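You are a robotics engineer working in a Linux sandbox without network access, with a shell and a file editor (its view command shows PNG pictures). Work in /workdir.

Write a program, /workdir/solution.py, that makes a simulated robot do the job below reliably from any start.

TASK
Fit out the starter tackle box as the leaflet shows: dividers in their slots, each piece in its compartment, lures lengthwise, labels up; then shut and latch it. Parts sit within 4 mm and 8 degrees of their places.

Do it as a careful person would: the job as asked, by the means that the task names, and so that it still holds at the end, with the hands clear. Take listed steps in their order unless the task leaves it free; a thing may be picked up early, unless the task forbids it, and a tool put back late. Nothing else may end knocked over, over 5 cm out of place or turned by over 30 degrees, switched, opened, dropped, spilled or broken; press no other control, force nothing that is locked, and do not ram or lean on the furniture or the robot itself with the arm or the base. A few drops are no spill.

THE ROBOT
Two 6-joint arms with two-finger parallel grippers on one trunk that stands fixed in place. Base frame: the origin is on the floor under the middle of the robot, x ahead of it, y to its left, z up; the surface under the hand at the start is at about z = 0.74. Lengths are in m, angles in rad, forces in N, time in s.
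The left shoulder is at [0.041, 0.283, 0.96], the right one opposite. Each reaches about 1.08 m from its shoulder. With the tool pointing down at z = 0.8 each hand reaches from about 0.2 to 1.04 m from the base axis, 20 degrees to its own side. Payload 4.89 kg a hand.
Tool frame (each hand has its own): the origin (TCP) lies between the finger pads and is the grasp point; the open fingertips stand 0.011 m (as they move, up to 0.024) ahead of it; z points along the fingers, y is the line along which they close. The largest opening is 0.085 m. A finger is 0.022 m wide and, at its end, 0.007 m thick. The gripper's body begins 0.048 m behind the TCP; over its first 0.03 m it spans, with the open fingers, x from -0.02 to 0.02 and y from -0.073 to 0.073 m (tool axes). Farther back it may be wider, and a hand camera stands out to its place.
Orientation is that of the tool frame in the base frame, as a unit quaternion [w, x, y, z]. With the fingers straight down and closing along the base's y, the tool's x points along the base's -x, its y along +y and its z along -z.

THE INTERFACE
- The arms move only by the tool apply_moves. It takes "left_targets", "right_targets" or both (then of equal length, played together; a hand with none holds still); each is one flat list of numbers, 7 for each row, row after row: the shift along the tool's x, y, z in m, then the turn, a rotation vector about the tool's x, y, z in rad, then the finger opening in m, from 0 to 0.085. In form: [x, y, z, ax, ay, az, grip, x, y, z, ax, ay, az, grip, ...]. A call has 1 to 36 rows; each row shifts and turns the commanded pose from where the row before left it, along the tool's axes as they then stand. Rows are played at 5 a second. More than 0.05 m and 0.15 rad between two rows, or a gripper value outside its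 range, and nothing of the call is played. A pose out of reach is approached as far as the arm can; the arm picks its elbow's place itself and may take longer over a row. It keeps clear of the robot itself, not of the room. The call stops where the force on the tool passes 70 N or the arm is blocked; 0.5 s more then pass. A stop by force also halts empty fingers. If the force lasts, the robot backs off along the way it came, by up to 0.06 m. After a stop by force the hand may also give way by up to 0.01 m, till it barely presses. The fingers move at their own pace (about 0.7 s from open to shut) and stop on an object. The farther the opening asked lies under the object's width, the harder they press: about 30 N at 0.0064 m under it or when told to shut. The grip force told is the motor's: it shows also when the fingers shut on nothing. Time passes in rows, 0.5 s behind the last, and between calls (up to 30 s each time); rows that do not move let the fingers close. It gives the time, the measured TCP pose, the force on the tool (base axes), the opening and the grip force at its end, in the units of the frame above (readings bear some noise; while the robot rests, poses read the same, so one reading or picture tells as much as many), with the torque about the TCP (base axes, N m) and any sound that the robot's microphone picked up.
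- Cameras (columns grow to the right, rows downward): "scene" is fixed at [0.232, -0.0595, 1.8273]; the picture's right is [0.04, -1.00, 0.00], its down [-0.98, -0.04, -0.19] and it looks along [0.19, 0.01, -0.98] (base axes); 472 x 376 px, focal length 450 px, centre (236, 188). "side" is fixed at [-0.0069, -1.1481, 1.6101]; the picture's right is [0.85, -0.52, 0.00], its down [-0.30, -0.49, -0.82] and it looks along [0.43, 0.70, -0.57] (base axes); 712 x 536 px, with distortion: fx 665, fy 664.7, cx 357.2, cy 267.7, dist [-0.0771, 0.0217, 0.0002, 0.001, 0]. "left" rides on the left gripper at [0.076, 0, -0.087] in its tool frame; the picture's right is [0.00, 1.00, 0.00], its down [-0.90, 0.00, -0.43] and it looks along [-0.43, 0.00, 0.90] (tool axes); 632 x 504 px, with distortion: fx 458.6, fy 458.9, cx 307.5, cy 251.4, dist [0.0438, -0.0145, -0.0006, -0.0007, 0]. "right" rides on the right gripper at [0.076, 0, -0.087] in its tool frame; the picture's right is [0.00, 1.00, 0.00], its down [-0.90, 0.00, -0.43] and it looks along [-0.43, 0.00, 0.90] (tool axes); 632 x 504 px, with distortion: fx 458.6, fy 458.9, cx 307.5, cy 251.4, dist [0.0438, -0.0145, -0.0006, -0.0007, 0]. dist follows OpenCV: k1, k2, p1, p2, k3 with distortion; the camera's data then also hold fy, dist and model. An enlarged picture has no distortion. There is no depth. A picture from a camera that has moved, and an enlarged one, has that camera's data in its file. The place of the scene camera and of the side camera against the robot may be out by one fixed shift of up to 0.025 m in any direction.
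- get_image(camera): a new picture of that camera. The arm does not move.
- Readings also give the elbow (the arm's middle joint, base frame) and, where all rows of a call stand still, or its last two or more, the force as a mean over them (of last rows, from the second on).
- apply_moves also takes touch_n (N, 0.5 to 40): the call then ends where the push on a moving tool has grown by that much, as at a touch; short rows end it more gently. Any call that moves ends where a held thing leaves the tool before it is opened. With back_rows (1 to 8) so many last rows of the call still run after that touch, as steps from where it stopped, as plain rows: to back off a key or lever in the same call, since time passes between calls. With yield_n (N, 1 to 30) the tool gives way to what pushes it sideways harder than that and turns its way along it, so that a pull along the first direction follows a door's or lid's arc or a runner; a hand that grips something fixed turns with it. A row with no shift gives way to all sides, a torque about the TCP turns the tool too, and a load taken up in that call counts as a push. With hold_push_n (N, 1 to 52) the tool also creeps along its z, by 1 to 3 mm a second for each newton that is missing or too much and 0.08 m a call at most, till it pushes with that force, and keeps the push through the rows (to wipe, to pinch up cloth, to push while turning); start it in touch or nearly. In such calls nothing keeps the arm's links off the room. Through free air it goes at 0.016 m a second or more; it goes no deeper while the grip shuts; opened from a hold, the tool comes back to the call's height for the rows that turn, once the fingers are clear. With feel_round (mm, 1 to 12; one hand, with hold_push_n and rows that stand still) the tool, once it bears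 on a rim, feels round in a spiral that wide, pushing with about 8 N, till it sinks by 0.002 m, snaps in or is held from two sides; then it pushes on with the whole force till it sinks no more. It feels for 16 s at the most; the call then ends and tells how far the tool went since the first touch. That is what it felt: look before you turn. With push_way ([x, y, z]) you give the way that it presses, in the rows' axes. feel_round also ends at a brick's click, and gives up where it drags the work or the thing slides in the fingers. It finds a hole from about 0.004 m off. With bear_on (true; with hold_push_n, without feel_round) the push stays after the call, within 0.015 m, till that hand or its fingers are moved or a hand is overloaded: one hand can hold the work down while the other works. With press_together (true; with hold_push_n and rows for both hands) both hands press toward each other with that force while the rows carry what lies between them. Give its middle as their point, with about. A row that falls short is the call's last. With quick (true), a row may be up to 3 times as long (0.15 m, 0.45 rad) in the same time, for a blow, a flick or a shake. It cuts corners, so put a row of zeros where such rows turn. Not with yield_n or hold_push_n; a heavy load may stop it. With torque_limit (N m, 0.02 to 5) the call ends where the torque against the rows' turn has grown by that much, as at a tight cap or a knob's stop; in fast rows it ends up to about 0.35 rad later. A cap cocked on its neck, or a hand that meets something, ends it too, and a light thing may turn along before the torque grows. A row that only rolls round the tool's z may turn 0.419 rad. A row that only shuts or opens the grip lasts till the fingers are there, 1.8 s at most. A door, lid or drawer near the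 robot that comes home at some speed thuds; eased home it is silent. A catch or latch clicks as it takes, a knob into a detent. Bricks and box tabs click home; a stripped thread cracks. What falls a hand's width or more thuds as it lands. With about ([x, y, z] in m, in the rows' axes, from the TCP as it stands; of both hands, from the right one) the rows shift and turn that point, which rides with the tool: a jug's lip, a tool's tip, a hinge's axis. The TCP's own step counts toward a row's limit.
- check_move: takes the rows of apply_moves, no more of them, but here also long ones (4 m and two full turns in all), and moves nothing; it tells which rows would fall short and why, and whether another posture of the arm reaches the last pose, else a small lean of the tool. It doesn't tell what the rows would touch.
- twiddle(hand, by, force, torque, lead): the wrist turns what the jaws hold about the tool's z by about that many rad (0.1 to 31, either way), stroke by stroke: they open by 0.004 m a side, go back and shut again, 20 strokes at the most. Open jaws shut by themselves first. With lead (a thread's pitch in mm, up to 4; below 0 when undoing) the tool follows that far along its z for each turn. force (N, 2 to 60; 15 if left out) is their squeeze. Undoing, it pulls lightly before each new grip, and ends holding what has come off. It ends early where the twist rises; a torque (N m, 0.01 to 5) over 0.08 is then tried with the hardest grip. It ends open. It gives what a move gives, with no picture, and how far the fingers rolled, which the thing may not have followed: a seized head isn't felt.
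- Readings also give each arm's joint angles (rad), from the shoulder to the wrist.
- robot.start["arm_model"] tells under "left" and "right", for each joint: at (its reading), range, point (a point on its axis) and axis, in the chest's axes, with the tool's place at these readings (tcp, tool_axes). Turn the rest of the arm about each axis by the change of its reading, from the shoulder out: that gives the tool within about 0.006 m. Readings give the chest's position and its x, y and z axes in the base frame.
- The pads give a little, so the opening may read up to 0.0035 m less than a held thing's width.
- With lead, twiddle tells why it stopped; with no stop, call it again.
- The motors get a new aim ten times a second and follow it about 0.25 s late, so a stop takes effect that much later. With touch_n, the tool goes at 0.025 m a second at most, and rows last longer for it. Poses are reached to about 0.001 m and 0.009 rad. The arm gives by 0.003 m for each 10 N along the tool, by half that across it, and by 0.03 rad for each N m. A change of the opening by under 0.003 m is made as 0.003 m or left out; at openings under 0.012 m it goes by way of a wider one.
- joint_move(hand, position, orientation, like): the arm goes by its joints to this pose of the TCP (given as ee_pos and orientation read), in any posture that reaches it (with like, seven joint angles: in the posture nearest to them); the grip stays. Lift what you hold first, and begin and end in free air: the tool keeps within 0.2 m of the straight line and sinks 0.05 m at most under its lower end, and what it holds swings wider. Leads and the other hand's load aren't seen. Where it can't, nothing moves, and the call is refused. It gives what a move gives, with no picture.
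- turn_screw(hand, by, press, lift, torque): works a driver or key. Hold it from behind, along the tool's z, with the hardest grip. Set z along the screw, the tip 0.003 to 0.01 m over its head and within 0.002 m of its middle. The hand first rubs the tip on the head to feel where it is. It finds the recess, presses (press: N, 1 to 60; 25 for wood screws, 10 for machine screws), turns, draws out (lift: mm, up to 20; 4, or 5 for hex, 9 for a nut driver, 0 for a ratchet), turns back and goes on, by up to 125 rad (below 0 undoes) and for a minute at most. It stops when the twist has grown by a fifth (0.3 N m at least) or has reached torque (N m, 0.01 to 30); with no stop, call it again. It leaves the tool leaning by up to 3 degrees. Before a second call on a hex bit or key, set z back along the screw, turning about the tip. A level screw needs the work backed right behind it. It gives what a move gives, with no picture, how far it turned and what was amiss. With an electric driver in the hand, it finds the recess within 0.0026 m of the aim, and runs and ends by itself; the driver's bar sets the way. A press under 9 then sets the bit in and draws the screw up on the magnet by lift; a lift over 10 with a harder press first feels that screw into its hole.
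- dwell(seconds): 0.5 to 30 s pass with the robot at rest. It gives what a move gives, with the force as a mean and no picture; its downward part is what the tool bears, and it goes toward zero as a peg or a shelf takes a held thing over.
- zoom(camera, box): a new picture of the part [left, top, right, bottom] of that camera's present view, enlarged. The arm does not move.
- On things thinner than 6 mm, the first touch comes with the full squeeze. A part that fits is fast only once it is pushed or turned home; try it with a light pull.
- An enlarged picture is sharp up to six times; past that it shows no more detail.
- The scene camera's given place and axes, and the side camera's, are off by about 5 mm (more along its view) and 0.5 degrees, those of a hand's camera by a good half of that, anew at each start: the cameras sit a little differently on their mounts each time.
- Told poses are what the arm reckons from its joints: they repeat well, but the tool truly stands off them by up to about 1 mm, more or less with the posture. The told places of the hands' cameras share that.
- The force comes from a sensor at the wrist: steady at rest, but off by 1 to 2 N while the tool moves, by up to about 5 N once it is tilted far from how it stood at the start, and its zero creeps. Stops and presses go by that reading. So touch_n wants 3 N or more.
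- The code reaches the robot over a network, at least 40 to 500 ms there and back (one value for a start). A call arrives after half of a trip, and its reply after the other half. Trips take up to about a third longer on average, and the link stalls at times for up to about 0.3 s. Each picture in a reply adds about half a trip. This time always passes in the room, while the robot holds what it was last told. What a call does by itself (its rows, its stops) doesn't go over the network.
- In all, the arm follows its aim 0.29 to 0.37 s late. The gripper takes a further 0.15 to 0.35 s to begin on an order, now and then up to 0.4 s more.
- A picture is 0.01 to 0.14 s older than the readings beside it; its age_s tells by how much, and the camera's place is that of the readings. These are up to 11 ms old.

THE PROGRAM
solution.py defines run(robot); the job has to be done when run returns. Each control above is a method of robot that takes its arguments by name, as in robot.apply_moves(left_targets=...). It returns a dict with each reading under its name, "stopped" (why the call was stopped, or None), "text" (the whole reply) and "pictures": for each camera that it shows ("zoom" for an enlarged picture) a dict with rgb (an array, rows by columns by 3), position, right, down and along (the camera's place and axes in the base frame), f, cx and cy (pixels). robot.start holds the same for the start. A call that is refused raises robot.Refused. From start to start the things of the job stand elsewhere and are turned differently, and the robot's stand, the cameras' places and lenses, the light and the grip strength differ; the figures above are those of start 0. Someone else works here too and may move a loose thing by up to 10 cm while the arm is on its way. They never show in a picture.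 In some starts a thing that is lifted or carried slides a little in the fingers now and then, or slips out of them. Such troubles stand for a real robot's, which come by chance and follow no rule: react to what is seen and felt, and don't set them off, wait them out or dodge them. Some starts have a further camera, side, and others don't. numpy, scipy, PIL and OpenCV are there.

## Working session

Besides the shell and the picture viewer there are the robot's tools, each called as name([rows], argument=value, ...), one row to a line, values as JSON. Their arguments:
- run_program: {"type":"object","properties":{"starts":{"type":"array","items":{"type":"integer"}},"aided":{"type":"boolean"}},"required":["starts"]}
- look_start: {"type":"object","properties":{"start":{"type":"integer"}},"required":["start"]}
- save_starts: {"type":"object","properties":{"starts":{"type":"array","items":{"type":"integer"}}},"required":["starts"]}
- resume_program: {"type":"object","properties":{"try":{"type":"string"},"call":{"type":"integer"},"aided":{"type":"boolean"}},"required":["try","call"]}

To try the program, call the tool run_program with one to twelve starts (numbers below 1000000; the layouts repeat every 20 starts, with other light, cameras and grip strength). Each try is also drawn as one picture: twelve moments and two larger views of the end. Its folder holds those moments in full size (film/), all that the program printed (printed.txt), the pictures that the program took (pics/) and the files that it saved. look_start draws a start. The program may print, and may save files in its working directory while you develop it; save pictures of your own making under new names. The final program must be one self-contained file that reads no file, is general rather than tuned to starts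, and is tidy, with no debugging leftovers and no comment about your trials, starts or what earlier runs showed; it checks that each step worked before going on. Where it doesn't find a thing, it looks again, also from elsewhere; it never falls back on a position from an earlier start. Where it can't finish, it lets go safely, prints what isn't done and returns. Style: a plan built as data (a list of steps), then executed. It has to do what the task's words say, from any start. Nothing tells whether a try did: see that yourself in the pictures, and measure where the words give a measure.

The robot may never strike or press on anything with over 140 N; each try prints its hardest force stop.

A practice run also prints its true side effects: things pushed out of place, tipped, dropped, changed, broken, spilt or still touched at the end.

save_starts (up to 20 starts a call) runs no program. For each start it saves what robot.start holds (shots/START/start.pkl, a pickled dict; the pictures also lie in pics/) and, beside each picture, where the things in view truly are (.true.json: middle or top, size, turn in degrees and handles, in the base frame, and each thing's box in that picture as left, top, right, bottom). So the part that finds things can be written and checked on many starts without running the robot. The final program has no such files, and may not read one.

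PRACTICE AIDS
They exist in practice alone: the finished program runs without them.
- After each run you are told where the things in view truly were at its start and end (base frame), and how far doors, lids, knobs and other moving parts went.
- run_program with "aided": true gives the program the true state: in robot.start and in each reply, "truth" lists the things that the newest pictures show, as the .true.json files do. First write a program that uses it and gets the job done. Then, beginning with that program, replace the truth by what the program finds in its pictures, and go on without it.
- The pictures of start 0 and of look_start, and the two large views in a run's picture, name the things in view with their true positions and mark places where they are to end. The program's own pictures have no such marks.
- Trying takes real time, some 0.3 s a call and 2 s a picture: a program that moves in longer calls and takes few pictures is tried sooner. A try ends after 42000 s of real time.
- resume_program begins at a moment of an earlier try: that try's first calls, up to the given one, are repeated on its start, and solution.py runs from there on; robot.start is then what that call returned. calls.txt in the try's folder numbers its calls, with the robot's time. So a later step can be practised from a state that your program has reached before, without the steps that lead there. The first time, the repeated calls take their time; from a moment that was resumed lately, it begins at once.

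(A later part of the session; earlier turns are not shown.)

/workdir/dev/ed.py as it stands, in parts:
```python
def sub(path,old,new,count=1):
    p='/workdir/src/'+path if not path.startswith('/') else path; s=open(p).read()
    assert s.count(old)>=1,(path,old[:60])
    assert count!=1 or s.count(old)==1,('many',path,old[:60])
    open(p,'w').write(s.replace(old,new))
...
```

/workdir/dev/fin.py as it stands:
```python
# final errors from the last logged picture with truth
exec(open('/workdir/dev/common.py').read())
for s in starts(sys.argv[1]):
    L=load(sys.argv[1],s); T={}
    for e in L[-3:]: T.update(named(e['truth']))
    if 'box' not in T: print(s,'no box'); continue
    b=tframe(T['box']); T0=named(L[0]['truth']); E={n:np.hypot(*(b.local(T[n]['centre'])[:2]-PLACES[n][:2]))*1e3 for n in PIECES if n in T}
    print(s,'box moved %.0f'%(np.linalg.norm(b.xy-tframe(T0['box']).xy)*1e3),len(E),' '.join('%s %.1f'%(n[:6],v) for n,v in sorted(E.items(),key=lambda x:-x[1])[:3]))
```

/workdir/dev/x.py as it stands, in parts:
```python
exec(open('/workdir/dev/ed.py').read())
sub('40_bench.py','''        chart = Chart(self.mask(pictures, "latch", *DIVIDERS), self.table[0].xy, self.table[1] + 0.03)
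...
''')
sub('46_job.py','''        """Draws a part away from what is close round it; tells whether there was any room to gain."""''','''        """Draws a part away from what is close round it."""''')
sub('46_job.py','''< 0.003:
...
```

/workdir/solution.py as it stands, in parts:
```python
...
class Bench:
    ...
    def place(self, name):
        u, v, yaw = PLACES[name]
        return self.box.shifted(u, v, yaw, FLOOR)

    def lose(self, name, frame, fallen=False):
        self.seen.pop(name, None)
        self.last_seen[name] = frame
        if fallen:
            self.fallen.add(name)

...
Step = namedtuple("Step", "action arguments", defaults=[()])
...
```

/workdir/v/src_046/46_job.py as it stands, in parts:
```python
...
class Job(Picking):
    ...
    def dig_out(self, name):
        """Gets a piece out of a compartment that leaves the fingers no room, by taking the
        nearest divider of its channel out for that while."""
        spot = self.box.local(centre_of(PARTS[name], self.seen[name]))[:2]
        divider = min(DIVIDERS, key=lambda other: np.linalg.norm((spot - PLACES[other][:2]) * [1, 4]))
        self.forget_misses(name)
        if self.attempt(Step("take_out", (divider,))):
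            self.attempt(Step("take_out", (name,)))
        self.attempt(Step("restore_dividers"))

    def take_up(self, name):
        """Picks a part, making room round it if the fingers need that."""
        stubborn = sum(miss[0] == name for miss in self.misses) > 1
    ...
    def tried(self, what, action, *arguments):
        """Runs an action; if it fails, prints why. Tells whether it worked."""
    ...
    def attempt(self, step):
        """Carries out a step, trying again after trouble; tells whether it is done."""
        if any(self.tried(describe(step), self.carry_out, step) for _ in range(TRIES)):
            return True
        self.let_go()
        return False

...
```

```bash
cd /workdir && cut -c1-130 runs/046_start314/events.txt | tail -n +7 | grep -v "touch\|inhand" | head -120
```

```text
557 > stow split shot tin
  588 all split shot tin [-1.1  0.8  0. ] tilt 180 true 180 box [82.3 67.9 14. ] tin
  588 drag split shot tin [ 2.8 -7.2  0. ] 0
stow split shot tin: the split shot tin had to be drawn clear
  655 all split shot tin [-0.3 -1.2  0. ] tilt 180 true 180 box [86.2 57.3 14. ] tin
  655 drag split shot tin [-1.3  3.6  0. ] 0
stow split shot tin: the split shot tin had to be drawn clear
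  718 all split shot tin [-0.8 -0.4  0. ] tilt 180 true 180 box [85.4 62.2 14. ] tin
make room round the split shot tin: there is none to gain
  718 pick left tin 0 lean 0  room -2.3
stow split shot tin: the fingers missed the split shot tin
  784 all split shot tin [0.7 0.2 0. ] tilt 180 true 180 box [86.1 62.8 14. ] tin
make room round the split shot tin: there is none to gain
  784 pick left tin 0 lean 0  room -2.1
stow split shot tin: the fingers missed the split shot tin
  842 all split shot tin [ 1.3 -0.6  0. ] tilt 180 true 180 box [86.5 62.9 14. ] tin
make room round the split shot tin: there is none to gain
842 > take out divider 2
  842 pick left divider 0 lean 0  room 2.7
  884 set aside
  909 all divider 2 [ 0.1 -0.8 -1.4] tilt 1 true 0 box [193.1   8.9  16.6] divider
909 > take out split shot tin
  909 drag split shot tin [-6.7 -2.   0. ] 0
take out split shot tin: the split shot tin had to be drawn clear
  962 all split shot tin [-1.1 -0.6  0. ] tilt 180 true 180 box [73.4 59.8 14. ] tin
  962 pick left tin 0 lean 0  room 2.3
  1004 hand over
  1030 set aside
  1055 all split shot tin [-0.4 -0.4  0. ] tilt 0 true 0 box [201.1 101.8  10. ] tin
  RESULT split shot tin [117.8  39.9] yaw -154 tilt 0 boxerr [-1.2 -0.9]
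1055 > restore dividers
  1055 pick right divider 0 lean 0  room 20.0
  1091 STOP stopped in row 4 (right hand): the held thing left the tool; the commanded pose is now the measured one
restore dividers: the right hand did not get there: stopped in row 4 (right hand): the held thing left the tool; the commanded pos
restore dividers: the divider 2 has slipped out
  1108 all divider 2 [-0.6 -0.1  0. ] tilt 90 true 90 box [185.7  34.4   1. ] plate
  1108 pick right plate 0 lean 0  room 14.0
  1129 hand over
  held: before [ 1.  -2.1  0.7] after [-3.7  0.4  0.3] turn [-0.1 -0.6 -0.3]
  1177 set aside
  1209 all divider 2 [-0.3 -0.4 -0.1] tilt 1 true 0 box [202.5 -19.6  16.9] divider
restore dividers: the divider 2 does not go into its place
  1209 pick right divider 0 lean 0  room 20.0
  slot error 1.4
stow split shot tin: a divider had to come out for the split shot tin
  1256 pick left tin 0 lean 0  room 20.0
  1286 drag split shot tin [-0.2  6.5  0. ] 0
1301 > stow sinker
  1301 pick right ball 0 lean 0  room 20.0
  RESULT sinker [-1.4  1.2] yaw 52 tilt 0 boxerr [-0.2  0.1]
1335 > misplace bead jar hook tin
  1335 pick left tin 0 lean 0  room 20.0
  1368 drag bead jar [ 2.9 -6.8  0. ] -0
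  RESULT bead jar [165.1 -61.2] yaw 38 tilt 0 boxerr [ 0.4 -0.4]
1382 > stow bead jar
stow bead jar: no hand can take the bead jar where it seems to be
  1413 drag bead jar [3.4 0.1 0. ] 0
stow bead jar: the bead jar had to be drawn clear
  1474 all bead jar [-0.7 -0.4  0.5] tilt 0 true 0 box [ 84.8 -60.2  18.5] tin
make room round the bead jar: there is none to gain
  1474 pick right tin 0 lean 0  room -2.7
stow bead jar: the fingers missed the bead jar
  1536 all bead jar [-1.1 -0.2  0.5] tilt 0 true 0 box [ 84.4 -60.7  18.5] tin
make room round the bead jar: there is none to gain
  1536 pick right tin 0 lean 0  room -1.2
stow bead jar: the fingers missed the bead jar
  1592 all bead jar [-0.7 -0.3  0.5] tilt 0 true 0 box [ 84.8 -60.7  18.5] tin
make room round the bead jar: there is none to gain
1592 > take out divider 6
  1592 pick right divider 1 lean 0  room 3.1
  1632 set aside
  1658 all divider 6 [-0.  -0.1 -0.9] tilt 1 true 1 box [-103.7 -179.5   17.1] divider
1658 > take out bead jar
  1658 drag bead jar [-3.8 -0.4  0. ] 0
take out bead jar: the bead jar had to be drawn clear
  1720 all bead jar [-0.7 -0.7  0.5] tilt 0 true 0 box [ 76.7 -60.7  18.5] tin
  1720 pick right tin 0 lean 0  room 2.4
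take out bead jar: the fingers missed the bead jar
  1775 all bead jar [-0.8 -0.8  0.5] tilt 0 true 0 box [ 76.9 -60.6  18.5] tin
  1775 pick right tin 0 lean 0  room 1.9
take out bead jar: the fingers missed the bead jar
  1832 all bead jar [-0.6 -0.3  0.5] tilt 0 true 0 box [ 76.7 -60.6  18.5] tin
make room round the bead jar: there is none to gain
  1832 pick right tin 0 lean 0  room 2.2
  1864 set aside
  RESULT bead jar [-95.2 144.2] yaw 142 tilt 0 boxerr [-1.3 -1. ]
1876 > restore dividers
  1876 pick right divider 0 lean 0  room 20.0
  1889 STOP stopped in row 4 (right hand): the held thing left the tool; the commanded pose is now the measured one
restore dividers: the divider 6 has not come along
  1907 all divider 6 [-0.3 -1.  -0.2] tilt 0 true 0 box [-113.1 -183.8   16.8] divider
  1907 pick right divider 0 lean 0  room 20.0
  1938 STOP stopped in row 2 (right hand): it sank and bears again, or is held from two sides; the commanded pose is now t
stow bead jar: a divider had to come out for the bead jar
  1953 pick left tin 0 lean 0  room 17.5
  1984 drag bead jar [3.4 0.9 0. ] -0
1998 > stow leader spool
  RESULT leader spool [ 0.3 -0.8] yaw -29 tilt 0 boxerr [ 0.6 -1.4]
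2000 > stow split shot tin
  RESULT split shot tin [ 0.8 -1.4] yaw -178 tilt 0 boxerr [ 0.4 -1.2]
2002 > stow bead jar
  RESULT bead jar [ 0.8 -0. ] yaw 134 tilt 0 boxerr [ 0.7 -1.5]
2004 > stow hook tin
  2004 pick left tin 0 lean 0  room 18.5
  2023 BOX False 0.0 check_box
  2036 drag hook tin [-2.3  4.2  0. ] 0
  2049 STOP stopped in row 3 (left hand): the held thing left the tool; the commanded pose is now the measured one
  2051 drag hook tin [0.3 3.7 0. ] 0
  RESULT hook tin [ 0.1 -1.2] yaw 42 tilt 0 boxerr [ 0.3 -0.8]
2066 > stow popper
  2066 pick right lure 0 lean 0  room 20.0
  2085 BOX False 0.0 check_box
  RESULT popper [ 0.4 -0.6] yaw -1 tilt 0 boxerr [-0.4 -0.2]
2103 > stow green crankbait
  2103 pick right lure 0 lean 0  room 20.0
  2136 drag green crankbait [2.4 0.5 0. ] -1
  RESULT green crankbait [-0.6 -1.8] yaw -1 tilt 0 boxerr [-0.4 -1. ]
2154 > stow purple crankbait
  2154 pick right lure 0 lean 0  room 20.0
  2192 drag purple crankbait [2.7 1.5 0. ] 0
```

```bash
cd /workdir && cat > /tmp/e.py <<'EOF'
exec(open('/workdir/dev/ed.py').read())
sub('46_job.py','''        if self.attempt(Step("take_out", (divider,))):
            self.attempt(Step("take_out", (name,)))
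''','''        if self.attempt(Step("take_out", (divider,))):
            toward_slot = np.r_[self.place(divider).xy - self.seen[name].xy, 0]
            self.tried(f"draw the {name} clear", self.drag, name, 0.55 * toward_slot, 0.0)
            self.lose(name, self.seen[name], fallen=True)
            self.attempt(Step("take_out", (name,)))
''')
EOF
python3 /tmp/e.py; python3 dev/lint.py; cat dev/d2.py; cat dev/ev.py | head -20; cat src/*.py dev/a2.py dev/d2.py > solution.py; cp -r src v/src_047
```

```text
unused []
no attr set()
long [] lines 2600
_put=Job.put; DROPPED=set()
def _dropping(self):
    name,h=self.grasp[:2]; a=self.arms
    if name in DROPPED or name not in PIECES: return _put(self)
    DROPPED.add(name); rng=np.random.default_rng(int(abs(self.leaflet.xy[0])*1e7)+len(DROPPED)); mode=rng.choice(2,p=[.55,.45])
    self.park(other_hand(h)); rooms=self.release_rooms(self.grasp)
    if not rooms: DROPPED.discard(name); return _put(self)
    tb=max(rooms,key=lambda k:rooms[k]-.001*abs(self.over_place(k,.09)[5]-a.aim[h][5]))
    goal=self.over_place(tb,.094); way=a.route(h,goal,self.blocks())
    if way is None: return _put(self)
    path=between(way); gap=a.gap(h)
    if mode==0:
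        k=max(1,int(len(path)*rng.uniform(.45,1))); path=path[:k+1]; a.play({h:path},{h:[a.grip[h]]*max(len(path)-2,0)+[gap+.003]*min(2,len(path))},rest=2)
    else:
        a.play({h:path}); low=a.aim[h].copy(); low[2]-=rng.uniform(0,.03); low[:2]+=rng.uniform(-.006,.006,2); low[3:5]+=rng.uniform(-.3,.3,2)*(1+(PARTS[name].kind=='tin'))
        if a.clearance(h,low,self.blocks('box'))[0]>0: a.line(h,low,rest=1)
        a.set_grip(h,gap+.003)
    a.set_grip(h,gap+.01); a.rise(h,.02); load=a.load[h]; a.load[h]=NO_LOAD; at=a.aim[h].copy()
    self.picture(h); t=self.truth.get(name)
    if t is None: print('  DROP',name,'not in truth')
    else:
        c=np.array(t['centre']); print(self.now(),'DROP',name,'mode',mode,'box',self.box.local(c)*1e3,'place',np.array(PLACES[name][:2])*1e3,'tilt',t['tilt'],'yaw %.0f'%np.degrees(wrap(np.radians(t['yaw'])-self.box.yaw)),'moved %.0f'%(np.linalg.norm(c[:2]-at[:2])*1e3))
    below=Frame(*at[:2],at[5]); self.lose(name,below.shifted(0,0,0,self.ground(below)),True); self.forget_load(); raise Trouble(f'dropped {name}')
Job.put=_dropping
PLAN[6:]=[]; ROUNDS=1
import sys,glob,re,collections
for f in sorted(glob.glob(f'/workdir/runs/{sys.argv[1]}_start*/events.txt')):
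    s=f.split('start')[1].split('/')[0]
    if len(sys.argv)>2 and s not in sys.argv[2:]: continue
    C=collections.Counter(); last=''
    for l in open(f):
        l=l.rstrip()
        if ' > ' in l: last=l.split()[0]; continue
        if l.startswith('  '):
            m=re.search(r'(MISS \w+ \w+|ALLERR \w+ \w*|LOCERR \w+ \w*|BOX False.*|heard: (?!click).*|STOP (?!.*(sank|held from)).{0,70}|Error.*)',l)
            if m: C[m[1][:80]]+=1
        elif l: C[l[:130]]+=1
    print('==',s,'t',last,'; '.join(k+(f' x{n}' if n>1 else '') for k,n in C.items()))
```

```bash
cd /workdir && sed -i 's/^PLAN\[6:\]=\[\]; ROUNDS=1/PLAN[7:]=[]/' dev/d2.py && cat src/*.py dev/a2.py dev/d2.py > solution.py
```

```text
(no output)
```

run_program(starts=[262,265,268,274], aided=true)

```text
start 262: the program ran to its end; ended at 5957 s after 1801 calls; force stops 0; side effects: none; picture: runs/047_start262/film.png
truly, at the start (base frame, m): starter tackle box middle [0.63, -0.043, 0.76], turned 149.0 degrees; divider middle [0.607, 0.323, 0.762], turned -67.0 degrees; divider middle [0.62, 0.292, 0.762], turned -67.0 degrees; divider middle [0.633, 0.26, 0.762], turned -67.0 degrees; divider middle [0.646, 0.229, 0.762], turned -67.0 degrees; divider middle [0.659, 0.198, 0.762], turned -67.0 degrees; divider middle [0.673, 0.166, 0.762], turned -67.0 degrees; leader spool middle [0.505, 0.289, 0.749], turned 148.0 degrees; popper middle [0.424, -0.368, 0.749], turned 89.0 degrees; split shot tin middle [0.476, 0.15, 0.75], turned 20.0 degrees; bead jar middle [0.439, -0.015, 0.754], turned 52.0 degrees; bobber middle [0.623, -0.246, 0.756], turned -64.0 degrees; crankbait middle [0.792, -0.301, 0.748], turned 79.0 degrees; crankbait middle [0.622, -0.455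, 0.748], turned -119.0 degrees; cannonball sinker middle [0.502, -0.281, 0.753], turned -169.0 degrees; hook tin middle [0.858, 0.213, 0.75], turned 55.0 degrees
truly, at the end (base frame, m): starter tackle box middle [0.639, -0.053, 0.76], turned 146.0 degrees; divider middle [0.651, -0.135, 0.761], turned -34.0 degrees; divider middle [0.559, -0.074, 0.761], turned -34.0 degrees; divider middle [0.685, -0.084, 0.761], turned -33.0 degrees; divider middle [0.624, -0.044, 0.761], turned -34.0 degrees; divider middle [0.688, -0.012, 0.761], turned 146.0 degrees; divider middle [0.626, 0.028, 0.761], turned -34.0 degrees; leader spool middle [0.673, -0.149, 0.753], turned 69.0 degrees; popper middle [0.591, -0.007, 0.753], turned -48.0 degrees; split shot tin middle [0.535, -0.059, 0.754], turned -12.0 degrees; bead jar middle [0.708, -0.101, 0.758], turned 47.0 degrees; bobber middle [0.653, -0.064, 0.759], turned -130.0 degrees; crankbait middle [0.578, -0.026, 0.752], turned 144.0 degrees; crankbait middle [0.726, -0.04, 0.752], turned 143.0 degrees; cannonball sinker middle [0.657, 0.007, 0.757], turned -113.0 degrees; hook tin middle [0.602, 0.044, 0.754], turned 61.0 degrees

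start 265: the program ran to its end; ended at 8648 s after 2696 calls; force stops 0; side effects: kit beads on the floor; picture: runs/047_start265/film.png
truly, at the start (base frame, m): starter tackle box middle [0.642, -0.098, 0.76], turned -12.0 degrees; divider middle [0.737, 0.278, 0.762], turned -103.0 degrees; divider middle [0.73, 0.245, 0.762], turned -103.0 degrees; divider middle [0.723, 0.212, 0.762], turned -103.0 degrees; divider middle [0.715, 0.179, 0.762], turned -103.0 degrees; divider middle [0.708, 0.146, 0.762], turned -103.0 degrees; divider middle [0.7, 0.113, 0.762], turned -103.0 degrees; leader spool middle [0.536, 0.136, 0.749], turned -53.0 degrees; popper middle [0.583, -0.492, 0.749], turned -174.0 degrees; split shot tin middle [0.44, -0.094, 0.75], turned -163.0 degrees; bead jar middle [0.583, 0.257, 0.754], turned -77.0 degrees; bobber middle [0.446, -0.206, 0.756], turned 24.0 degrees; crankbait middle [0.538, -0.307, 0.748], turned 56.0 degrees; crankbait middle [0.451, -0.308, 0.748], turned 76.0 degrees; cannonball sinker middle [0.809, -0.303, 0.753], turned 47.0 degrees; hook tin middle [0.429, 0.123, 0.75], turned -112.0 degrees
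truly, at the end (base frame, m): starter tackle box middle [0.643, -0.084, 0.76], turned -12.0 degrees; divider middle [0.602, -0.013, 0.761], turned -12.0 degrees; divider middle [0.71, -0.036, 0.761], turned 168.0 degrees; divider middle [0.589, -0.072, 0.761], turned 168.0 degrees; divider middle [0.661, -0.087, 0.761], turned -12.0 degrees; divider middle [0.613, -0.139, 0.761], turned -12.0 degrees; divider middle [0.685, -0.154, 0.761], turned 168.0 degrees; leader spool middle [0.574, -0.008, 0.753], turned 87.0 degrees; popper middle [0.656, -0.021, 0.753], turned -13.0 degrees; split shot tin middle [0.737, -0.043, 0.754], turned 22.0 degrees; bead jar middle [0.272, -0.791, 0.021], turned -92.0 degrees; bobber middle [0.62, -0.083, 0.759], turned 177.0 degrees; crankbait middle [0.706, -0.098, 0.752], turned -13.0 degrees; crankbait middle [0.569, -0.13, 0.752], turned -11.0 degrees; cannonball sinker middle [0.648, -0.147, 0.756], turned -157.0 degrees; hook tin middle [0.712, -0.162, 0.754], turned 11.0 degrees

start 268: the program ran to its end; ended at 9356 s after 3375 calls; force stops 0; side effects: none; picture: runs/047_start268/film.png
truly, at the start (base frame, m): starter tackle box middle [0.436, 0.058, 0.76], turned -106.0 degrees; divider middle [0.571, 0.398, 0.762], turned -90.0 degrees; divider middle [0.571, 0.364, 0.762], turned -90.0 degrees; divider middle [0.571, 0.33, 0.762], turned -90.0 degrees; divider middle [0.571, 0.296, 0.762], turned -90.0 degrees; divider middle [0.571, 0.262, 0.762], turned -90.0 degrees; divider middle [0.571, 0.228, 0.762], turned -90.0 degrees; leader spool middle [0.417, 0.328, 0.749], turned 39.0 degrees; popper middle [0.517, -0.164, 0.749], turned 17.0 degrees; split shot tin middle [0.738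, 0.303, 0.75], turned 121.0 degrees; bead jar middle [0.679, 0.431, 0.754], turned -138.0 degrees; bobber middle [0.338, -0.154, 0.756], turned 75.0 degrees; crankbait middle [0.726, -0.023, 0.748], turned -175.0 degrees; crankbait middle [0.432, -0.325, 0.748], turned 137.0 degrees; cannonball sinker middle [0.602, -0.34, 0.753], turned -78.0 degrees; hook tin middle [0.565, 0.508, 0.75], turned -136.0 degrees
truly, at the end (base frame, m): starter tackle box middle [0.435, 0.067, 0.76], turned -107.0 degrees; divider middle [0.51, 0.103, 0.761], turned -107.0 degrees; divider middle [0.478, -0.003, 0.761], turned -107.0 degrees; divider middle [0.451, 0.12, 0.761], turned -107.0 degrees; divider middle [0.43, 0.05, 0.761], turned -107.0 degrees; divider middle [0.382, 0.102, 0.761], turned -107.0 degrees; divider middle [0.361, 0.032, 0.761], turned -107.0 degrees; leader spool middle [0.517, 0.13, 0.753], turned 130.0 degrees; popper middle [0.494, 0.049, 0.753], turned -107.0 degrees; split shot tin middle [0.468, -0.034, 0.754], turned -28.0 degrees; bead jar middle [0.459, 0.146, 0.758], turned 1.0 degrees; bobber middle [0.428, -0.006, 0.759], turned 130.0 degrees; crankbait middle [0.408, -0.024, 0.766], turned -17.0 degrees; crankbait middle [0.398, 0.146, 0.752], turned -105.0 degrees; cannonball sinker middle [0.402, 0.004, 0.756], turned 5.0 degrees; hook tin middle [0.352, 0.004, 0.754], turned -120.0 degrees
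solution.py:2664: RuntimeWarning: invalid value encountered in arccos
  print(self.now(),'ALLERR' if np.linalg.norm(e)>4 else 'all',name,e,'tilt %.0f true %.0f'%(np.degrees(np.arccos(f.axes[2,2])),t['tilt']),'box',self.box.local(c)*1e3,self.ways(name)[0][0].kind)

start 274: the program ran to its end; ended at 3741 s after 1949 calls; force stops 0; side effects: kit box on the floor; kit divider on the floor; kit divider on the floor; kit shot on the floor; picture: runs/047_start274/film.png
truly, at the start (base frame, m): starter tackle box middle [0.554, -0.03, 0.76], turned -13.0 degrees; divider middle [0.611, 0.336, 0.762], turned -75.0 degrees; divider middle [0.62, 0.304, 0.762], turned -75.0 degrees; divider middle [0.629, 0.271, 0.762], turned -75.0 degrees; divider middle [0.638, 0.238, 0.762], turned -75.0 degrees; divider middle [0.646, 0.205, 0.762], turned -75.0 degrees; divider middle [0.655, 0.172, 0.762], turned -75.0 degrees; leader spool middle [0.44, 0.144, 0.749], turned 33.0 degrees; popper middle [0.485, -0.296, 0.749], turned 61.0 degrees; split shot tin middle [0.537, 0.477, 0.75], turned 57.0 degrees; bead jar middle [0.428, 0.351, 0.754], turned 40.0 degrees; bobber middle [0.555, -0.31, 0.756], turned -76.0 degrees; crankbait middle [0.749, -0.253, 0.748], turned -81.0 degrees; crankbait middle [0.457, -0.444, 0.748], turned -141.0 degrees; cannonball sinker middle [0.398, -0.208, 0.753], turned -40.0 degrees; hook tin middle [0.513, 0.292, 0.75], turned 41.0 degrees
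truly, at the end (base frame, m): starter tackle box middle [0.369, 0.149, 0.085], turned -30.0 degrees; divider middle [0.341, 0.211, 0.038], turned -30.0 degrees; divider middle [0.405, 0.432, 0.005], turned 71.0 degrees; divider middle [0.493, 0.244, 0.019], turned 60.0 degrees; divider middle [0.304, 0.077, 0.001], turned -118.0 degrees; divider middle [0.476, 0.425, 0.003], turned -124.0 degrees; leader spool middle [0.396, 0.262, 0.03], turned -178.0 degrees; popper middle [0.542, 0.106, 0.75], turned 20.0 degrees; bead jar middle [0.505, -0.252, 0.754], turned -29.0 degrees; bobber middle [0.518, -0.119, 0.755], turned 68.0 degrees; crankbait middle [0.629, -0.117, 0.748], turned -35.0 degrees; crankbait middle [0.742, -0.073, 0.748], turned 1.0 degrees; cannonball sinker middle [0.412, -0.191, 0.753], turned 26.0 degrees; hook tin middle [0.671, -0.073, 0.75], turned 28.0 degrees
solution.py:2664: RuntimeWarning: invalid value encountered in arccos
  print(self.now(),'ALLERR' if np.linalg.norm(e)>4 else 'all',name,e,'tilt %.0f true %.0f'%(np.degrees(np.arccos(f.axes[2,2])),t['tilt']),'box',self.box.local(c)*1e3,self.ways(name)[0][0].kind)
```

```bash
cd /workdir; for d in runs/047_start*; do echo "== $d"; grep -v "^  \| > \|: dropped " $d/events.txt | cut -c1-110 | uniq -c | cut -c5-; grep DROP $d/events.txt | awk '{for(i=1;i<=NF;i++) if($i=="tilt") printf "%s:%s ",$3,$(i+1)} END{print ""}'; done; python3 dev/fin.py 047
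```

```text
== runs/047_start262
  1 stow leader spool: the leader spool had to be drawn clear
  2 stow leader spool: the fingers missed the leader spool
  1 make room round the leader spool: there is none to gain
  1 stow leader spool: a divider had to come out for the leader spool
  2 stow bead jar: the bead jar has to be taken up anew
  2 stow popper: the fingers missed the popper
  1 stow popper: the popper had to be drawn clear
  2 stow popper: the fingers missed the popper
  3 stow popper: the popper had to be drawn clear
  1 stow green crankbait: the green crankbait does not sit in its place
  2 stow popper: the popper had to be drawn clear
  7 stow popper: the popper is nowhere to be seen
  1 Not done: stow popper, restore dividers, stow sinker, stow bobber, stow purple crankbait, stow green crankbait
leader:0 split:0 bead:90 hook:0 popper:55 green:131 purple:29 bobber:90 sinker:121 
== runs/047_start265
  1 stow divider 6: the left hand did not get there: stopped in row 4 (left hand): the held thing left the tool; t
  1 stow divider 6: the divider 6 has slipped out
  1 stow divider 6: the fingers missed the divider 6
  1 stow leader spool: the leader spool had to be drawn clear
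  1 make room round the leader spool: there is none to gain
  1 stow leader spool: the fingers missed the leader spool
  1 make room round the leader spool: there is none to gain
  1 stow leader spool: the fingers missed the leader spool
  1 make room round the leader spool: there is none to gain
  1 stow leader spool: a divider had to come out for the leader spool
  1 stow split shot tin: the split shot tin had to be drawn clear
  1 stow split shot tin: the fingers missed the split shot tin
  1 make room round the split shot tin: there is none to gain
  1 stow split shot tin: the fingers missed the split shot tin
  1 stow split shot tin: the split shot tin had to be drawn clear
  8 stow bead jar: the bead jar is nowhere to be seen
  1 stow hook tin: the hook tin has to be taken up anew
  1 stow popper: the popper has to be taken up anew
  1 stow popper: the popper does not sit in its place
  1 stow purple crankbait: the purple crankbait does not sit in its place
  1 stow sinker: the sinker had to be drawn clear
  1 stow sinker: the fingers missed the sinker
  9 stow bead jar: the bead jar is nowhere to be seen
  1 Not done: stow bead jar, restore dividers, stow sinker, stow bobber, stow purple crankbait, stow green crankba
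leader:180 split:0 bead:90 hook:90 popper:125 green:151 purple:29 bobber:121 sinker:90 
== runs/047_start268
  1 stow leader spool: the right hand did not get there: stopped in row 21 (right hand): the held thing left the t
  1 stow leader spool: the leader spool has slipped out
  1 stow split shot tin: the split shot tin is no longer where it was
  1 make room round the split shot tin: there is none to gain
  1 stow split shot tin: the fingers missed the split shot tin
  1 stow split shot tin: the split shot tin had to be drawn clear
  1 make room round the split shot tin: there is none to gain
  1 stow split shot tin: the fingers missed the split shot tin
  1 make room round the split shot tin: there is none to gain
  1 stow split shot tin: the fingers missed the split shot tin
  1 make room round the split shot tin: there is none to gain
  1 stow split shot tin: a divider had to come out for the split shot tin
  1 stow bead jar: the bead jar has to be taken up anew
  1 stow hook tin: the hook tin had to be drawn clear
  1 stow hook tin: the hook tin has to be taken up anew
  8 stow purple crankbait: the purple crankbait does not sit in its place
  2 stow bobber: the fingers missed the bobber
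  1 stow bobber: the bobber had to be drawn clear
  2 stow bobber: the fingers missed the bobber
  1 stow bobber: the bobber had to be drawn clear
  1 stow bobber: the fingers missed the bobber
  1 stow bobber: the bobber is nowhere to be seen
  2 stow sinker: the fingers missed the sinker
  1 stow sinker: the sinker had to be drawn clear
  2 stow sinker: the fingers missed the sinker
  1 make room round the sinker: there is none to gain
  2 take out sinker: the fingers missed the sinker
  1 make room round the sinker: there is none to gain
  1 take out sinker: the fingers missed the sinker
  1 take out sinker: the sinker had to be drawn clear
  2 take out sinker: the fingers missed the sinker
  1 take out sinker: the sinker had to be drawn clear
  2 take out sinker: the fingers missed the sinker
  1 restore dividers: the divider 2 has not come along
  1 stow sinker: a divider had to come out for the sinker
  1 stow sinker: the sinker had to be drawn clear
  1 stow sinker: the fingers missed the sinker
  4 stow purple crankbait: the purple crankbait does not sit in its place
  3 stow bobber: the bobber is nowhere to be seen
  1 stow bobber: the right hand did not get there: None
  1 stow bobber: the bobber is nowhere to be seen
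  1 stow bobber: the right hand did not get there: None
  3 stow bobber: the bobber is nowhere to be seen
  1 stow sinker: the fingers missed the sinker
  1 stow sinker: the sinker had to be drawn clear
  2 stow sinker: the fingers missed the sinker
  2 stow sinker: the sinker had to be drawn clear
  2 stow sinker: the fingers missed the sinker
  1 stow sinker: the sinker had to be drawn clear
  1 Not done: stow bobber, stow sinker, restore dividers, stow purple crankbait, stow green crankbait, stow popper
leader:90 split:180 bead:90 hook:125 popper:0 green:151 purple:29 bobber:112 sinker:110 
== runs/047_start274
  1 stow leader spool: the leader spool has to be taken up anew
  1 stow split shot tin: the split shot tin has to be taken up anew
  1 make room round the bead jar: there is none to gain
  1 stow bead jar: the fingers missed the bead jar
  1 stow bead jar: the bead jar has slipped out
  1 stow bead jar: the fingers missed the bead jar
  1 stow bead jar: the bead jar has to be taken up anew
  4 stow bead jar: the box does not look as it should
  8 stow hook tin: the box does not look as it should
  8 stow popper: the box does not look as it should
  1 stow green crankbait: the green crankbait is no longer where it was
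  7 stow green crankbait: the box does not look as it should
  8 stow purple crankbait: the box does not look as it should
  8 stow bobber: the box does not look as it should
  8 stow sinker: the box does not look as it should
  9 stow bead jar: the box does not look as it should
  9 stow hook tin: the box does not look as it should
  9 stow popper: the box does not look as it should
  9 stow green crankbait: the box does not look as it should
  9 stow purple crankbait: the box does not look as it should
  9 stow bobber: the box does not look as it should
  9 stow sinker: the box does not look as it should
  1 Not done: stow bead jar, stow hook tin, stow popper, stow green crankbait, stow purple crankbait, stow bobber,
leader:90 split:90 bead:90 hook:0 popper:55 green:0 purple:180 bobber:90 sinker:1 
262 box moved 13 9 popper 97.6 green  11.8 hook t 2.6
265 box moved 14 9 bead j 780.2 bobber 5.9 popper 3.3
268 box moved 9 9 bobber 91.3 sinker 70.4 green  30.6
274 box moved 257 9 split  1572.3 purple 501.5 bead j 488.6
```

```bash
cd /workdir && cat src/*.py > solution.py && awk '/> stow bead jar/{f=1} f{print; n++} n>48{exit}' runs/047_start274/events.txt | cut -c1-170
```

```text
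966 > stow bead jar
  966 pick left tin 0 lean 0  room 20.0
  996 DROP bead jar mode 1 box [-95.2  -4.3  25. ] place [-82.6   0. ] tilt 90 yaw -88 moved 9
stow bead jar: dropped bead jar
  1018 all bead jar [-1.3 -0.9 -2.1] tilt 155 true 90 box [-95.9  -5.8  22.9] tin
make room round the bead jar: there is none to gain
  1018 pick right tin 0 lean 0  room -2.1
stow bead jar: the fingers missed the bead jar
  1088 all bead jar [-0.1 -2.  -1.7] tilt 169 true 90 box [-94.7  -6.   23.3] tin
  1088 pick right tin 0 lean 0  room 6.5
  1124 hand over
  1150 STOP stopped in row 1 (left hand): the held thing left the tool; the commanded pose is now the measured one
  1150 heard: thud
  1156 set aside
stow bead jar: the bead jar has slipped out
  1178 ALLERR bead jar [ 6.9  0.2 -4.9] tilt 112 true 90 box [245.7 100.2  16.1] wheel
  1178 pick left wheel 0 lean -0.35  room 10.9
stow bead jar: the fingers missed the bead jar
  1234 all bead jar [-0.9  1.   0. ] tilt 90 true 90 box [239.8  90.5  21. ] wheel
  1234 pick left wheel 0 lean 0  room 20.0
  1268 hand over
  inhand [ 0.5  0.3 32.5] tilt 46 tool 46
  1297 set aside
  1328 all bead jar [ 0.6 -0.8  0.5] tilt 0 true 0 box [191.8   0.8  14.5] tin
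stow bead jar: the bead jar has to be taken up anew
  1328 pick right tin 0 lean 0  room 20.0
  1373 BOX False 0.0 check_box
  1376 BOX False 0.0 look_at_box
  1378 BOX False 0.0 look_at_box
  1385 BOX False 0.0 look_at_box
  1388 BOX False 0.0 look_at_box
stow bead jar: the box does not look as it should
  1390 BOX False 0.0 check_box
  1392 BOX False 0.0 look_at_box
  1396 BOX False 0.0 look_at_box
  1402 BOX False 0.0 look_at_box
  1405 BOX False 0.0 look_at_box
stow bead jar: the box does not look as it should
  1408 BOX False 0.0 check_box
  1410 BOX False 0.0 look_at_box
  1413 BOX False 0.0 look_at_box
  1420 BOX False 0.0 look_at_box
  1423 BOX False 0.0 look_at_box
stow bead jar: the box does not look as it should
  1425 BOX False 0.0 check_box
  1428 BOX False 0.0 look_at_box
  1431 BOX False 0.0 look_at_box
  1438 BOX False 0.0 look_at_box
  1441 BOX False 0.0 look_at_box
```

```bash
cd /workdir && ls && ls runs 2>/dev/null | tail -5; cat dev/common.py; wc -l src/*.py
```

```text
dev
events.txt
pics
runs
shots
solution.py
src
start0
tools.py
v
046_start314
047_start262
047_start265
047_start268
047_start274
import sys,time; sys.path.insert(0,'/workdir')
import tools; exec(tools.src())
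np.set_printoptions(precision=2,suppress=True,linewidth=170)
def named(truth):
    out={}; k=0; c=0
    for t in truth:
        n=t['name']
        if n=='divider': n=f'divider {k}'; k+=1
        elif n=='crankbait': n=('green crankbait','purple crankbait')[c]; c+=1
        elif 'box' in n: n='box'
        elif 'sinker' in n: n='sinker'
        out[n]=t
    return out
def tframe(t): return Frame(*t['centre'][:2],np.radians(t['yaw']))
def surveys():
    for run in ('008','012'):
        for s,L in tools.logs(run).items():
            yield s,[Picture(e['pic'],e['tool'],e['gap']) for e in L if e['name']=='survey'],named(L[0]['truth'])
def named(truth):
    out={}; k=1; c=0
    for t in truth:
        n=t['name']
        if n=='divider': n=f'divider {k}'; k+=1
        elif n=='crankbait': n=('green crankbait','purple crankbait')[c]; c+=1
        elif n.endswith('tackle box'): n='box'
        elif 'sinker' in n: n='sinker'
        out[n]=t
    return out
def rgb(e):
    r=e['pic']['rgb']; return r if r.ndim==3 else cv2.imdecode(r,1)[...,::-1].copy()
def mkpic(e,hide=True):
    d=dict(e['pic']); d['rgb']=rgb(e); p=Picture(d,e['tool'],e['gap'],e['fix'],e['load'] if hide else np.zeros((0,4)),e['wood']); p.data=d; return p
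import glob,pickle
def load(run,s): return pickle.load(open(glob.glob(f'/workdir/runs/{run}_start{s}/log.pkl')[0],'rb'))
def starts(run): return sorted(int(f.split('start')[1].split('/')[0]) for f in glob.glob(f'/workdir/runs/{run}_start*/log.pkl'))
def relog(run,s):
    L=load(run,s)
    for hand in HANDS:
        E=[e for e in L if e['hand']==hand]; S=[e for e in E if e['name'] in('views_of_table','survey_pictures')][:5 if run!='020' else 4]
        w=np.median([mkpic({**e,'wood':None}).table for e in S],0)
        for e in E: e['wood']=w
    return L
def fake(run,s,e,L):
    """a Job in the state of log entry e"""
    class R: start=tools.start(0)
    job=Job(R()); room=pickle.load(open(glob.glob(f'/workdir/runs/{run}_start{s}/room.pkl')[0],'rb'))
    job.table=(Frame(*room['table'][0],0),room['table'][1]); job.leaflet=Frame(*room['leaflet']); job.box=Frame(*e['box'])
    T={}
    for x in L:
        if x['time']<=e['time'] and len([t for t in x['truth'] if t['name']=='divider'])==6: T.update(named(x['truth']))
    T0=named(L[0]['truth']); job.rack=Frame(*np.mean([T0[n]['centre'][:2] for n in DIVIDERS],0),np.radians(T0['divider 1']['yaw']))
    for n in PARTS:
        t=T[n]; job.seen[n]=Frame(*t['centre'][:2],np.radians(t['yaw'])+np.pi/2*(n in DIVIDERS),t['foot_top_z'][0]-TABLE)
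    for h in HANDS: job.arms.aim[h]=PARK[h].copy()
    job.arms.aim[e['hand']]=e['tool'].copy()
    return job
def state(run,s,e,L=None):
    class R: start=tools.start(0)
    job=Job(R()); room=pickle.load(open(glob.glob(f'/workdir/runs/{run}_start{s}/room.pkl')[0],'rb'))
    job.table=(Frame(*room['table'][0],0),room['table'][1]); job.leaflet=Frame(*room['leaflet']); job.box=Frame(*e['box'])
    job.seen={n:frame_of(*v) for n,v in e['seen'].items()}; job.arms.aim={h:PARK[h].copy() for h in HANDS}; job.lid=e['lid']
    if e.get('rack'): job.rack=Frame(*e['rack'])
    elif L: T0=named(L[0]['truth']); job.rack=Frame(*np.mean([T0[n]['centre'][:2] for n in DIVIDERS],0),np.radians(T0['divider 1']['yaw']))
    return job
   217 src/00_head.py
   145 src/10_kin.py
   147 src/20_picture.py
   139 src/22_box.py
   101 src/24_survey.py
   237 src/26_close.py
   179 src/28_fallen.py
   153 src/30_motion.py
   172 src/35_poses.py
   355 src/40_bench.py
   123 src/42_lid.py
   303 src/44_job.py
   273 src/46_job.py
    56 src/50_plan.py
  2600 total
```

```bash
cd /workdir && ls runs/047_start274 runs/047_start274/film; awk 'NR>0' runs/047_start274/events.txt | grep -n "" | sed -n '1,400p' | awk -F: '{print}' | grep -n -E "12[0-9][0-9]|13[0-9][0-9]" | head -60; cat dev/a2.py dev/d2.py
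```

```text
runs/047_start274:
calls.txt
events.txt
film
film.png
log.pkl
pics
printed.txt
room.pkl
solution.py

runs/047_start274/film:
00_0s.png
01_64s.png
02_178s.png
03_279s.png
04_447s.png
05_922s.png
06_1174s.png
07_1633s.png
08_2009s.png
09_2473s.png
10_3379s.png
11_3741s.png
77:77:  1234 all bead jar [-0.9  1.   0. ] tilt 90 true 90 box [239.8  90.5  21. ] wheel
78:78:  1234 pick left wheel 0 lean 0  room 20.0
79:79:  1268 hand over
81:81:  1297 set aside
82:82:  1328 all bead jar [ 0.6 -0.8  0.5] tilt 0 true 0 box [191.8   0.8  14.5] tin
84:84:  1328 pick right tin 0 lean 0  room 20.0
85:85:  1373 BOX False 0.0 check_box
86:86:  1376 BOX False 0.0 look_at_box
87:87:  1378 BOX False 0.0 look_at_box
88:88:  1385 BOX False 0.0 look_at_box
89:89:  1388 BOX False 0.0 look_at_box
91:91:  1390 BOX False 0.0 check_box
92:92:  1392 BOX False 0.0 look_at_box
93:93:  1396 BOX False 0.0 look_at_box


import pickle, traceback, inspect, builtins
EV=open('events.txt','w')
def print(*a): builtins.print(*a,file=EV,flush=True)
np.set_printoptions(precision=1,suppress=True,linewidth=170)
def named(truth):
    out={}; k=1; c=0
    for t in truth:
        n=t['name']
        if n=='divider': n=f'divider {k}'; k+=1
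        elif n=='crankbait': n=('green crankbait','purple crankbait')[c]; c+=1
        elif n.endswith('tackle box'): n='box'
        elif 'sinker' in n: n='sinker'
        out[n]=t
    return out
def tframe(t): return Frame(*t['centre'][:2],np.radians(t['yaw']))
LOG=[]; Plain=Job
class Job(Plain):
    tag=''; truth={}
    def __init__(self,robot):
        job=self
        class R:
            def __getattr__(s,n): return getattr(robot,n)
            def apply_moves(s,**k):
                r=robot.apply_moves(**k)
                if r['stopped'] and 'as was asked' not in r['stopped']: print('  %.0f STOP'%r['time'],r['stopped'][:110])
                for l in r['text'].split('\n'):
                    if 'heard' in l: print('  %.0f'%r['time'],l)
                return r
            def get_image(s,**k):
                r=robot.get_image(**k); job.rawpic=r['pictures'][k['camera']]; job.raw=r.get('truth',[]); job.truth=named(job.raw); return r
        super().__init__(R())
    def now(self): return '  %.0f'%self.arms.reading['time']
    def picture(self,hand):
        p=super().picture(hand); d=dict(self.rawpic); st=[f.function for f in inspect.stack()[1:6] if f.function not in('view','<listcomp>','views_of')]
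        d['rgb']=cv2.imencode('.jpg',d['rgb'][...,::-1],[cv2.IMWRITE_JPEG_QUALITY,95,cv2.IMWRITE_JPEG_SAMPLING_FACTOR,cv2.IMWRITE_JPEG_SAMPLING_FACTOR_444])[1]
        LOG.append(dict(name=st[0],by=st[1],part=self.tag,hand=hand,pic=d,truth=self.raw,tool=p.tool,gap=self.arms.gap(hand),fix=self.fix[hand],load=self.arms.load[hand],wood=self.wood[hand],seen={n:(f.origin,f.axes) for n,f in self.seen.items()},time=self.arms.reading['time'],lid=self.lid,rack=self.rack and (*self.rack.xy,self.rack.yaw),box=self.box and (*self.box.xy,self.box.yaw)))
        return p
    def attempt(self,step):
        self.tag=step.arguments[0] if step.arguments else step.action; print('%.0f >'%self.arms.reading['time'],describe(step))
        ok=super().attempt(step)
        if 'box' in self.truth and self.tag in PIECES and self.tag in self.truth:
            B=tframe(self.truth['box']); t=self.truth[self.tag]; print('  RESULT',self.tag,(B.local(t['centre'])[:2]-PLACES[self.tag][:2])*1e3,'yaw %.0f tilt %.0f'%(np.degrees(wrap(np.radians(t['yaw'])-B.yaw)),t['tilt']),'boxerr',B.local(self.box.origin)[:2]*1e3)
        if step.action=='take_stock' and self.box: print('  seen',len(self.seen),'rack',self.rack and self.rack.xy*1e3,'bar',self.bar and self.bar.xy*1e3)
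        pickle.dump(dict(table=self.table and (self.table[0].xy,self.table[1]),leaflet=self.leaflet and (*self.leaflet.xy,self.leaflet.yaw)),open('room.pkl','wb'))
        return ok
    def carry_out(self,step):
        try: super().carry_out(step)
        except Trouble: raise
        except Exception: print('  Error',traceback.format_exc()[-600:]); raise
    def hand_over(self):
        print(self.now(),'hand over'); super().hand_over(); self.picture(self.grasp.hand); self.inhand()
    def see_held_divider(self,frame):
        f=super().see_held_divider(frame); t=min([t for t in self.raw if t['name']=='divider'],key=lambda t:np.linalg.norm(t['centre']-frame.origin))
        print('  held: before',(centre_of(DIVIDER,frame)-t['centre'])@frame.axes*1e3,'after',(centre_of(DIVIDER,f)-t['centre'])@frame.axes*1e3,'turn',np.degrees(Rotation.from_matrix(frame.axes.T@f.axes).as_rotvec())); return f
    def inhand(self):
        g=self.grasp; tool=self.arms.measured(g.hand); c=[t for t in self.raw if np.linalg.norm(t['centre']-tool[:3])<.06]
        if c: print('  inhand',(c[0]['centre']-tool[:3])@tool_axes(tool)*1e3,'tilt',c[0]['tilt'],'tool %.0f'%np.degrees(np.hypot(*tool[3:5])))
    def examine_all_round(self,name,frame):
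        ok=super().examine_all_round(name,frame); D=[t for t in self.raw if t['name']=='divider'] if name in DIVIDERS else [self.truth[name]] if name in self.truth else []
        if ok and D:
            f=self.seen[name]; c=centre_of(PARTS[name],f); t=min(D,key=lambda t:np.linalg.norm(t['centre']-c)); e=(c-t['centre'])*1e3
            print(self.now(),'ALLERR' if np.linalg.norm(e)>4 else 'all',name,e,'tilt %.0f true %.0f'%(np.degrees(np.arccos(f.axes[2,2])),t['tilt']),'box',self.box.local(c)*1e3,self.ways(name)[0][0].kind)
        else: print(self.now(),'MISS all',name,'at',self.box.local(frame.origin)*1e3,'true',[(self.box.local(t['centre'])*1e3,t['tilt']) for t in D if name in PIECES])
        return ok
    def pick(self,g):
        print(self.now(),'pick',g.hand,self.ways(g.name)[g.way][0].kind,g.way,'lean',g.lean,g.fork and round(np.degrees(g.lid)) or '','room %.1f'%(self.grasp_room(g)*1e3)); super().pick(g)
    def drag(self,name,shift,turn_by):
        print(self.now(),'drag',name,shift@self.box.axes*1e3,'%.0f'%np.degrees(turn_by)); super().drag(name,shift,turn_by)
    def set_aside(self):
        print(self.now(),'set aside'); super().set_aside()
    def locate(self,name,pictures,frame,reach):
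        ok=super().locate(name,pictures,frame,reach)
        if not ok: print(self.now(),'MISS',name,len(pictures))
        elif name in PIECES and name in self.truth:
            e=(self.seen[name].xy-self.truth[name]['centre'][:2])*1e3
            if np.linalg.norm(e)>2.5: print(self.now(),'LOCERR',name,e,len(pictures))
        return ok
    def follow_box(self,picture,reach=.005):
        old=self.box; ok=super().follow_box(picture,reach); d=np.linalg.norm(old.xy-self.box.xy)
        if not ok or d>.002: print(self.now(),'BOX',ok,'%.1f'%(d*1e3),inspect.stack()[1].function)
        return ok
    def touch_down(self,*a):
        r=super().touch_down(*a); print(self.now(),'touch %.1f'%(r[1]*1e3)); return r
_se=slot_error
def slot_error(p,f):
    e=_se(p,f)
    if e>.001: print('  slot error %.1f'%(e*1e3))
    return e
_run=run
def run(robot):
    try: _run(robot)
    except Exception: print(traceback.format_exc()); builtins.print('CRASH')
    pickle.dump(LOG,open('log.pkl','wb'))
_put=Job.put; DROPPED=set()
def _dropping(self):
    name,h=self.grasp[:2]; a=self.arms
    if name in DROPPED or name not in PIECES: return _put(self)
    DROPPED.add(name); rng=np.random.default_rng(int(abs(self.leaflet.xy[0])*1e7)+len(DROPPED)); mode=rng.choice(2,p=[.55,.45])
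    self.park(other_hand(h)); rooms=self.release_rooms(self.grasp)
    if not rooms: DROPPED.discard(name); return _put(self)
    tb=max(rooms,key=lambda k:rooms[k]-.001*abs(self.over_place(k,.09)[5]-a.aim[h][5]))
    goal=self.over_place(tb,.094); way=a.route(h,goal,self.blocks())
    if way is None: return _put(self)
    path=between(way); gap=a.gap(h)
    if mode==0:
        k=max(1,int(len(path)*rng.uniform(.45,1))); path=path[:k+1]; a.play({h:path},{h:[a.grip[h]]*max(len(path)-2,0)+[gap+.003]*min(2,len(path))},rest=2)
    else:
        a.play({h:path}); low=a.aim[h].copy(); low[2]-=rng.uniform(0,.03); low[:2]+=rng.uniform(-.006,.006,2); low[3:5]+=rng.uniform(-.3,.3,2)*(1+(PARTS[name].kind=='tin'))
        if a.clearance(h,low,self.blocks('box'))[0]>0: a.line(h,low,rest=1)
        a.set_grip(h,gap+.003)
    a.set_grip(h,gap+.01); a.rise(h,.02); load=a.load[h]; a.load[h]=NO_LOAD; at=a.aim[h].copy()
    self.picture(h); t=self.truth.get(name)
    if t is None: print('  DROP',name,'not in truth')
    else:
        c=np.array(t['centre']); print(self.now(),'DROP',name,'mode',mode,'box',self.box.local(c)*1e3,'place',np.array(PLACES[name][:2])*1e3,'tilt',t['tilt'],'yaw %.0f'%np.degrees(wrap(np.radians(t['yaw'])-self.box.yaw)),'moved %.0f'%(np.linalg.norm(c[:2]-at[:2])*1e3))
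    below=Frame(*at[:2],at[5]); self.lose(name,below.shifted(0,0,0,self.ground(below)),True); self.forget_load(); raise Trouble(f'dropped {name}')
Job.put=_dropping
PLAN[7:]=[]
```

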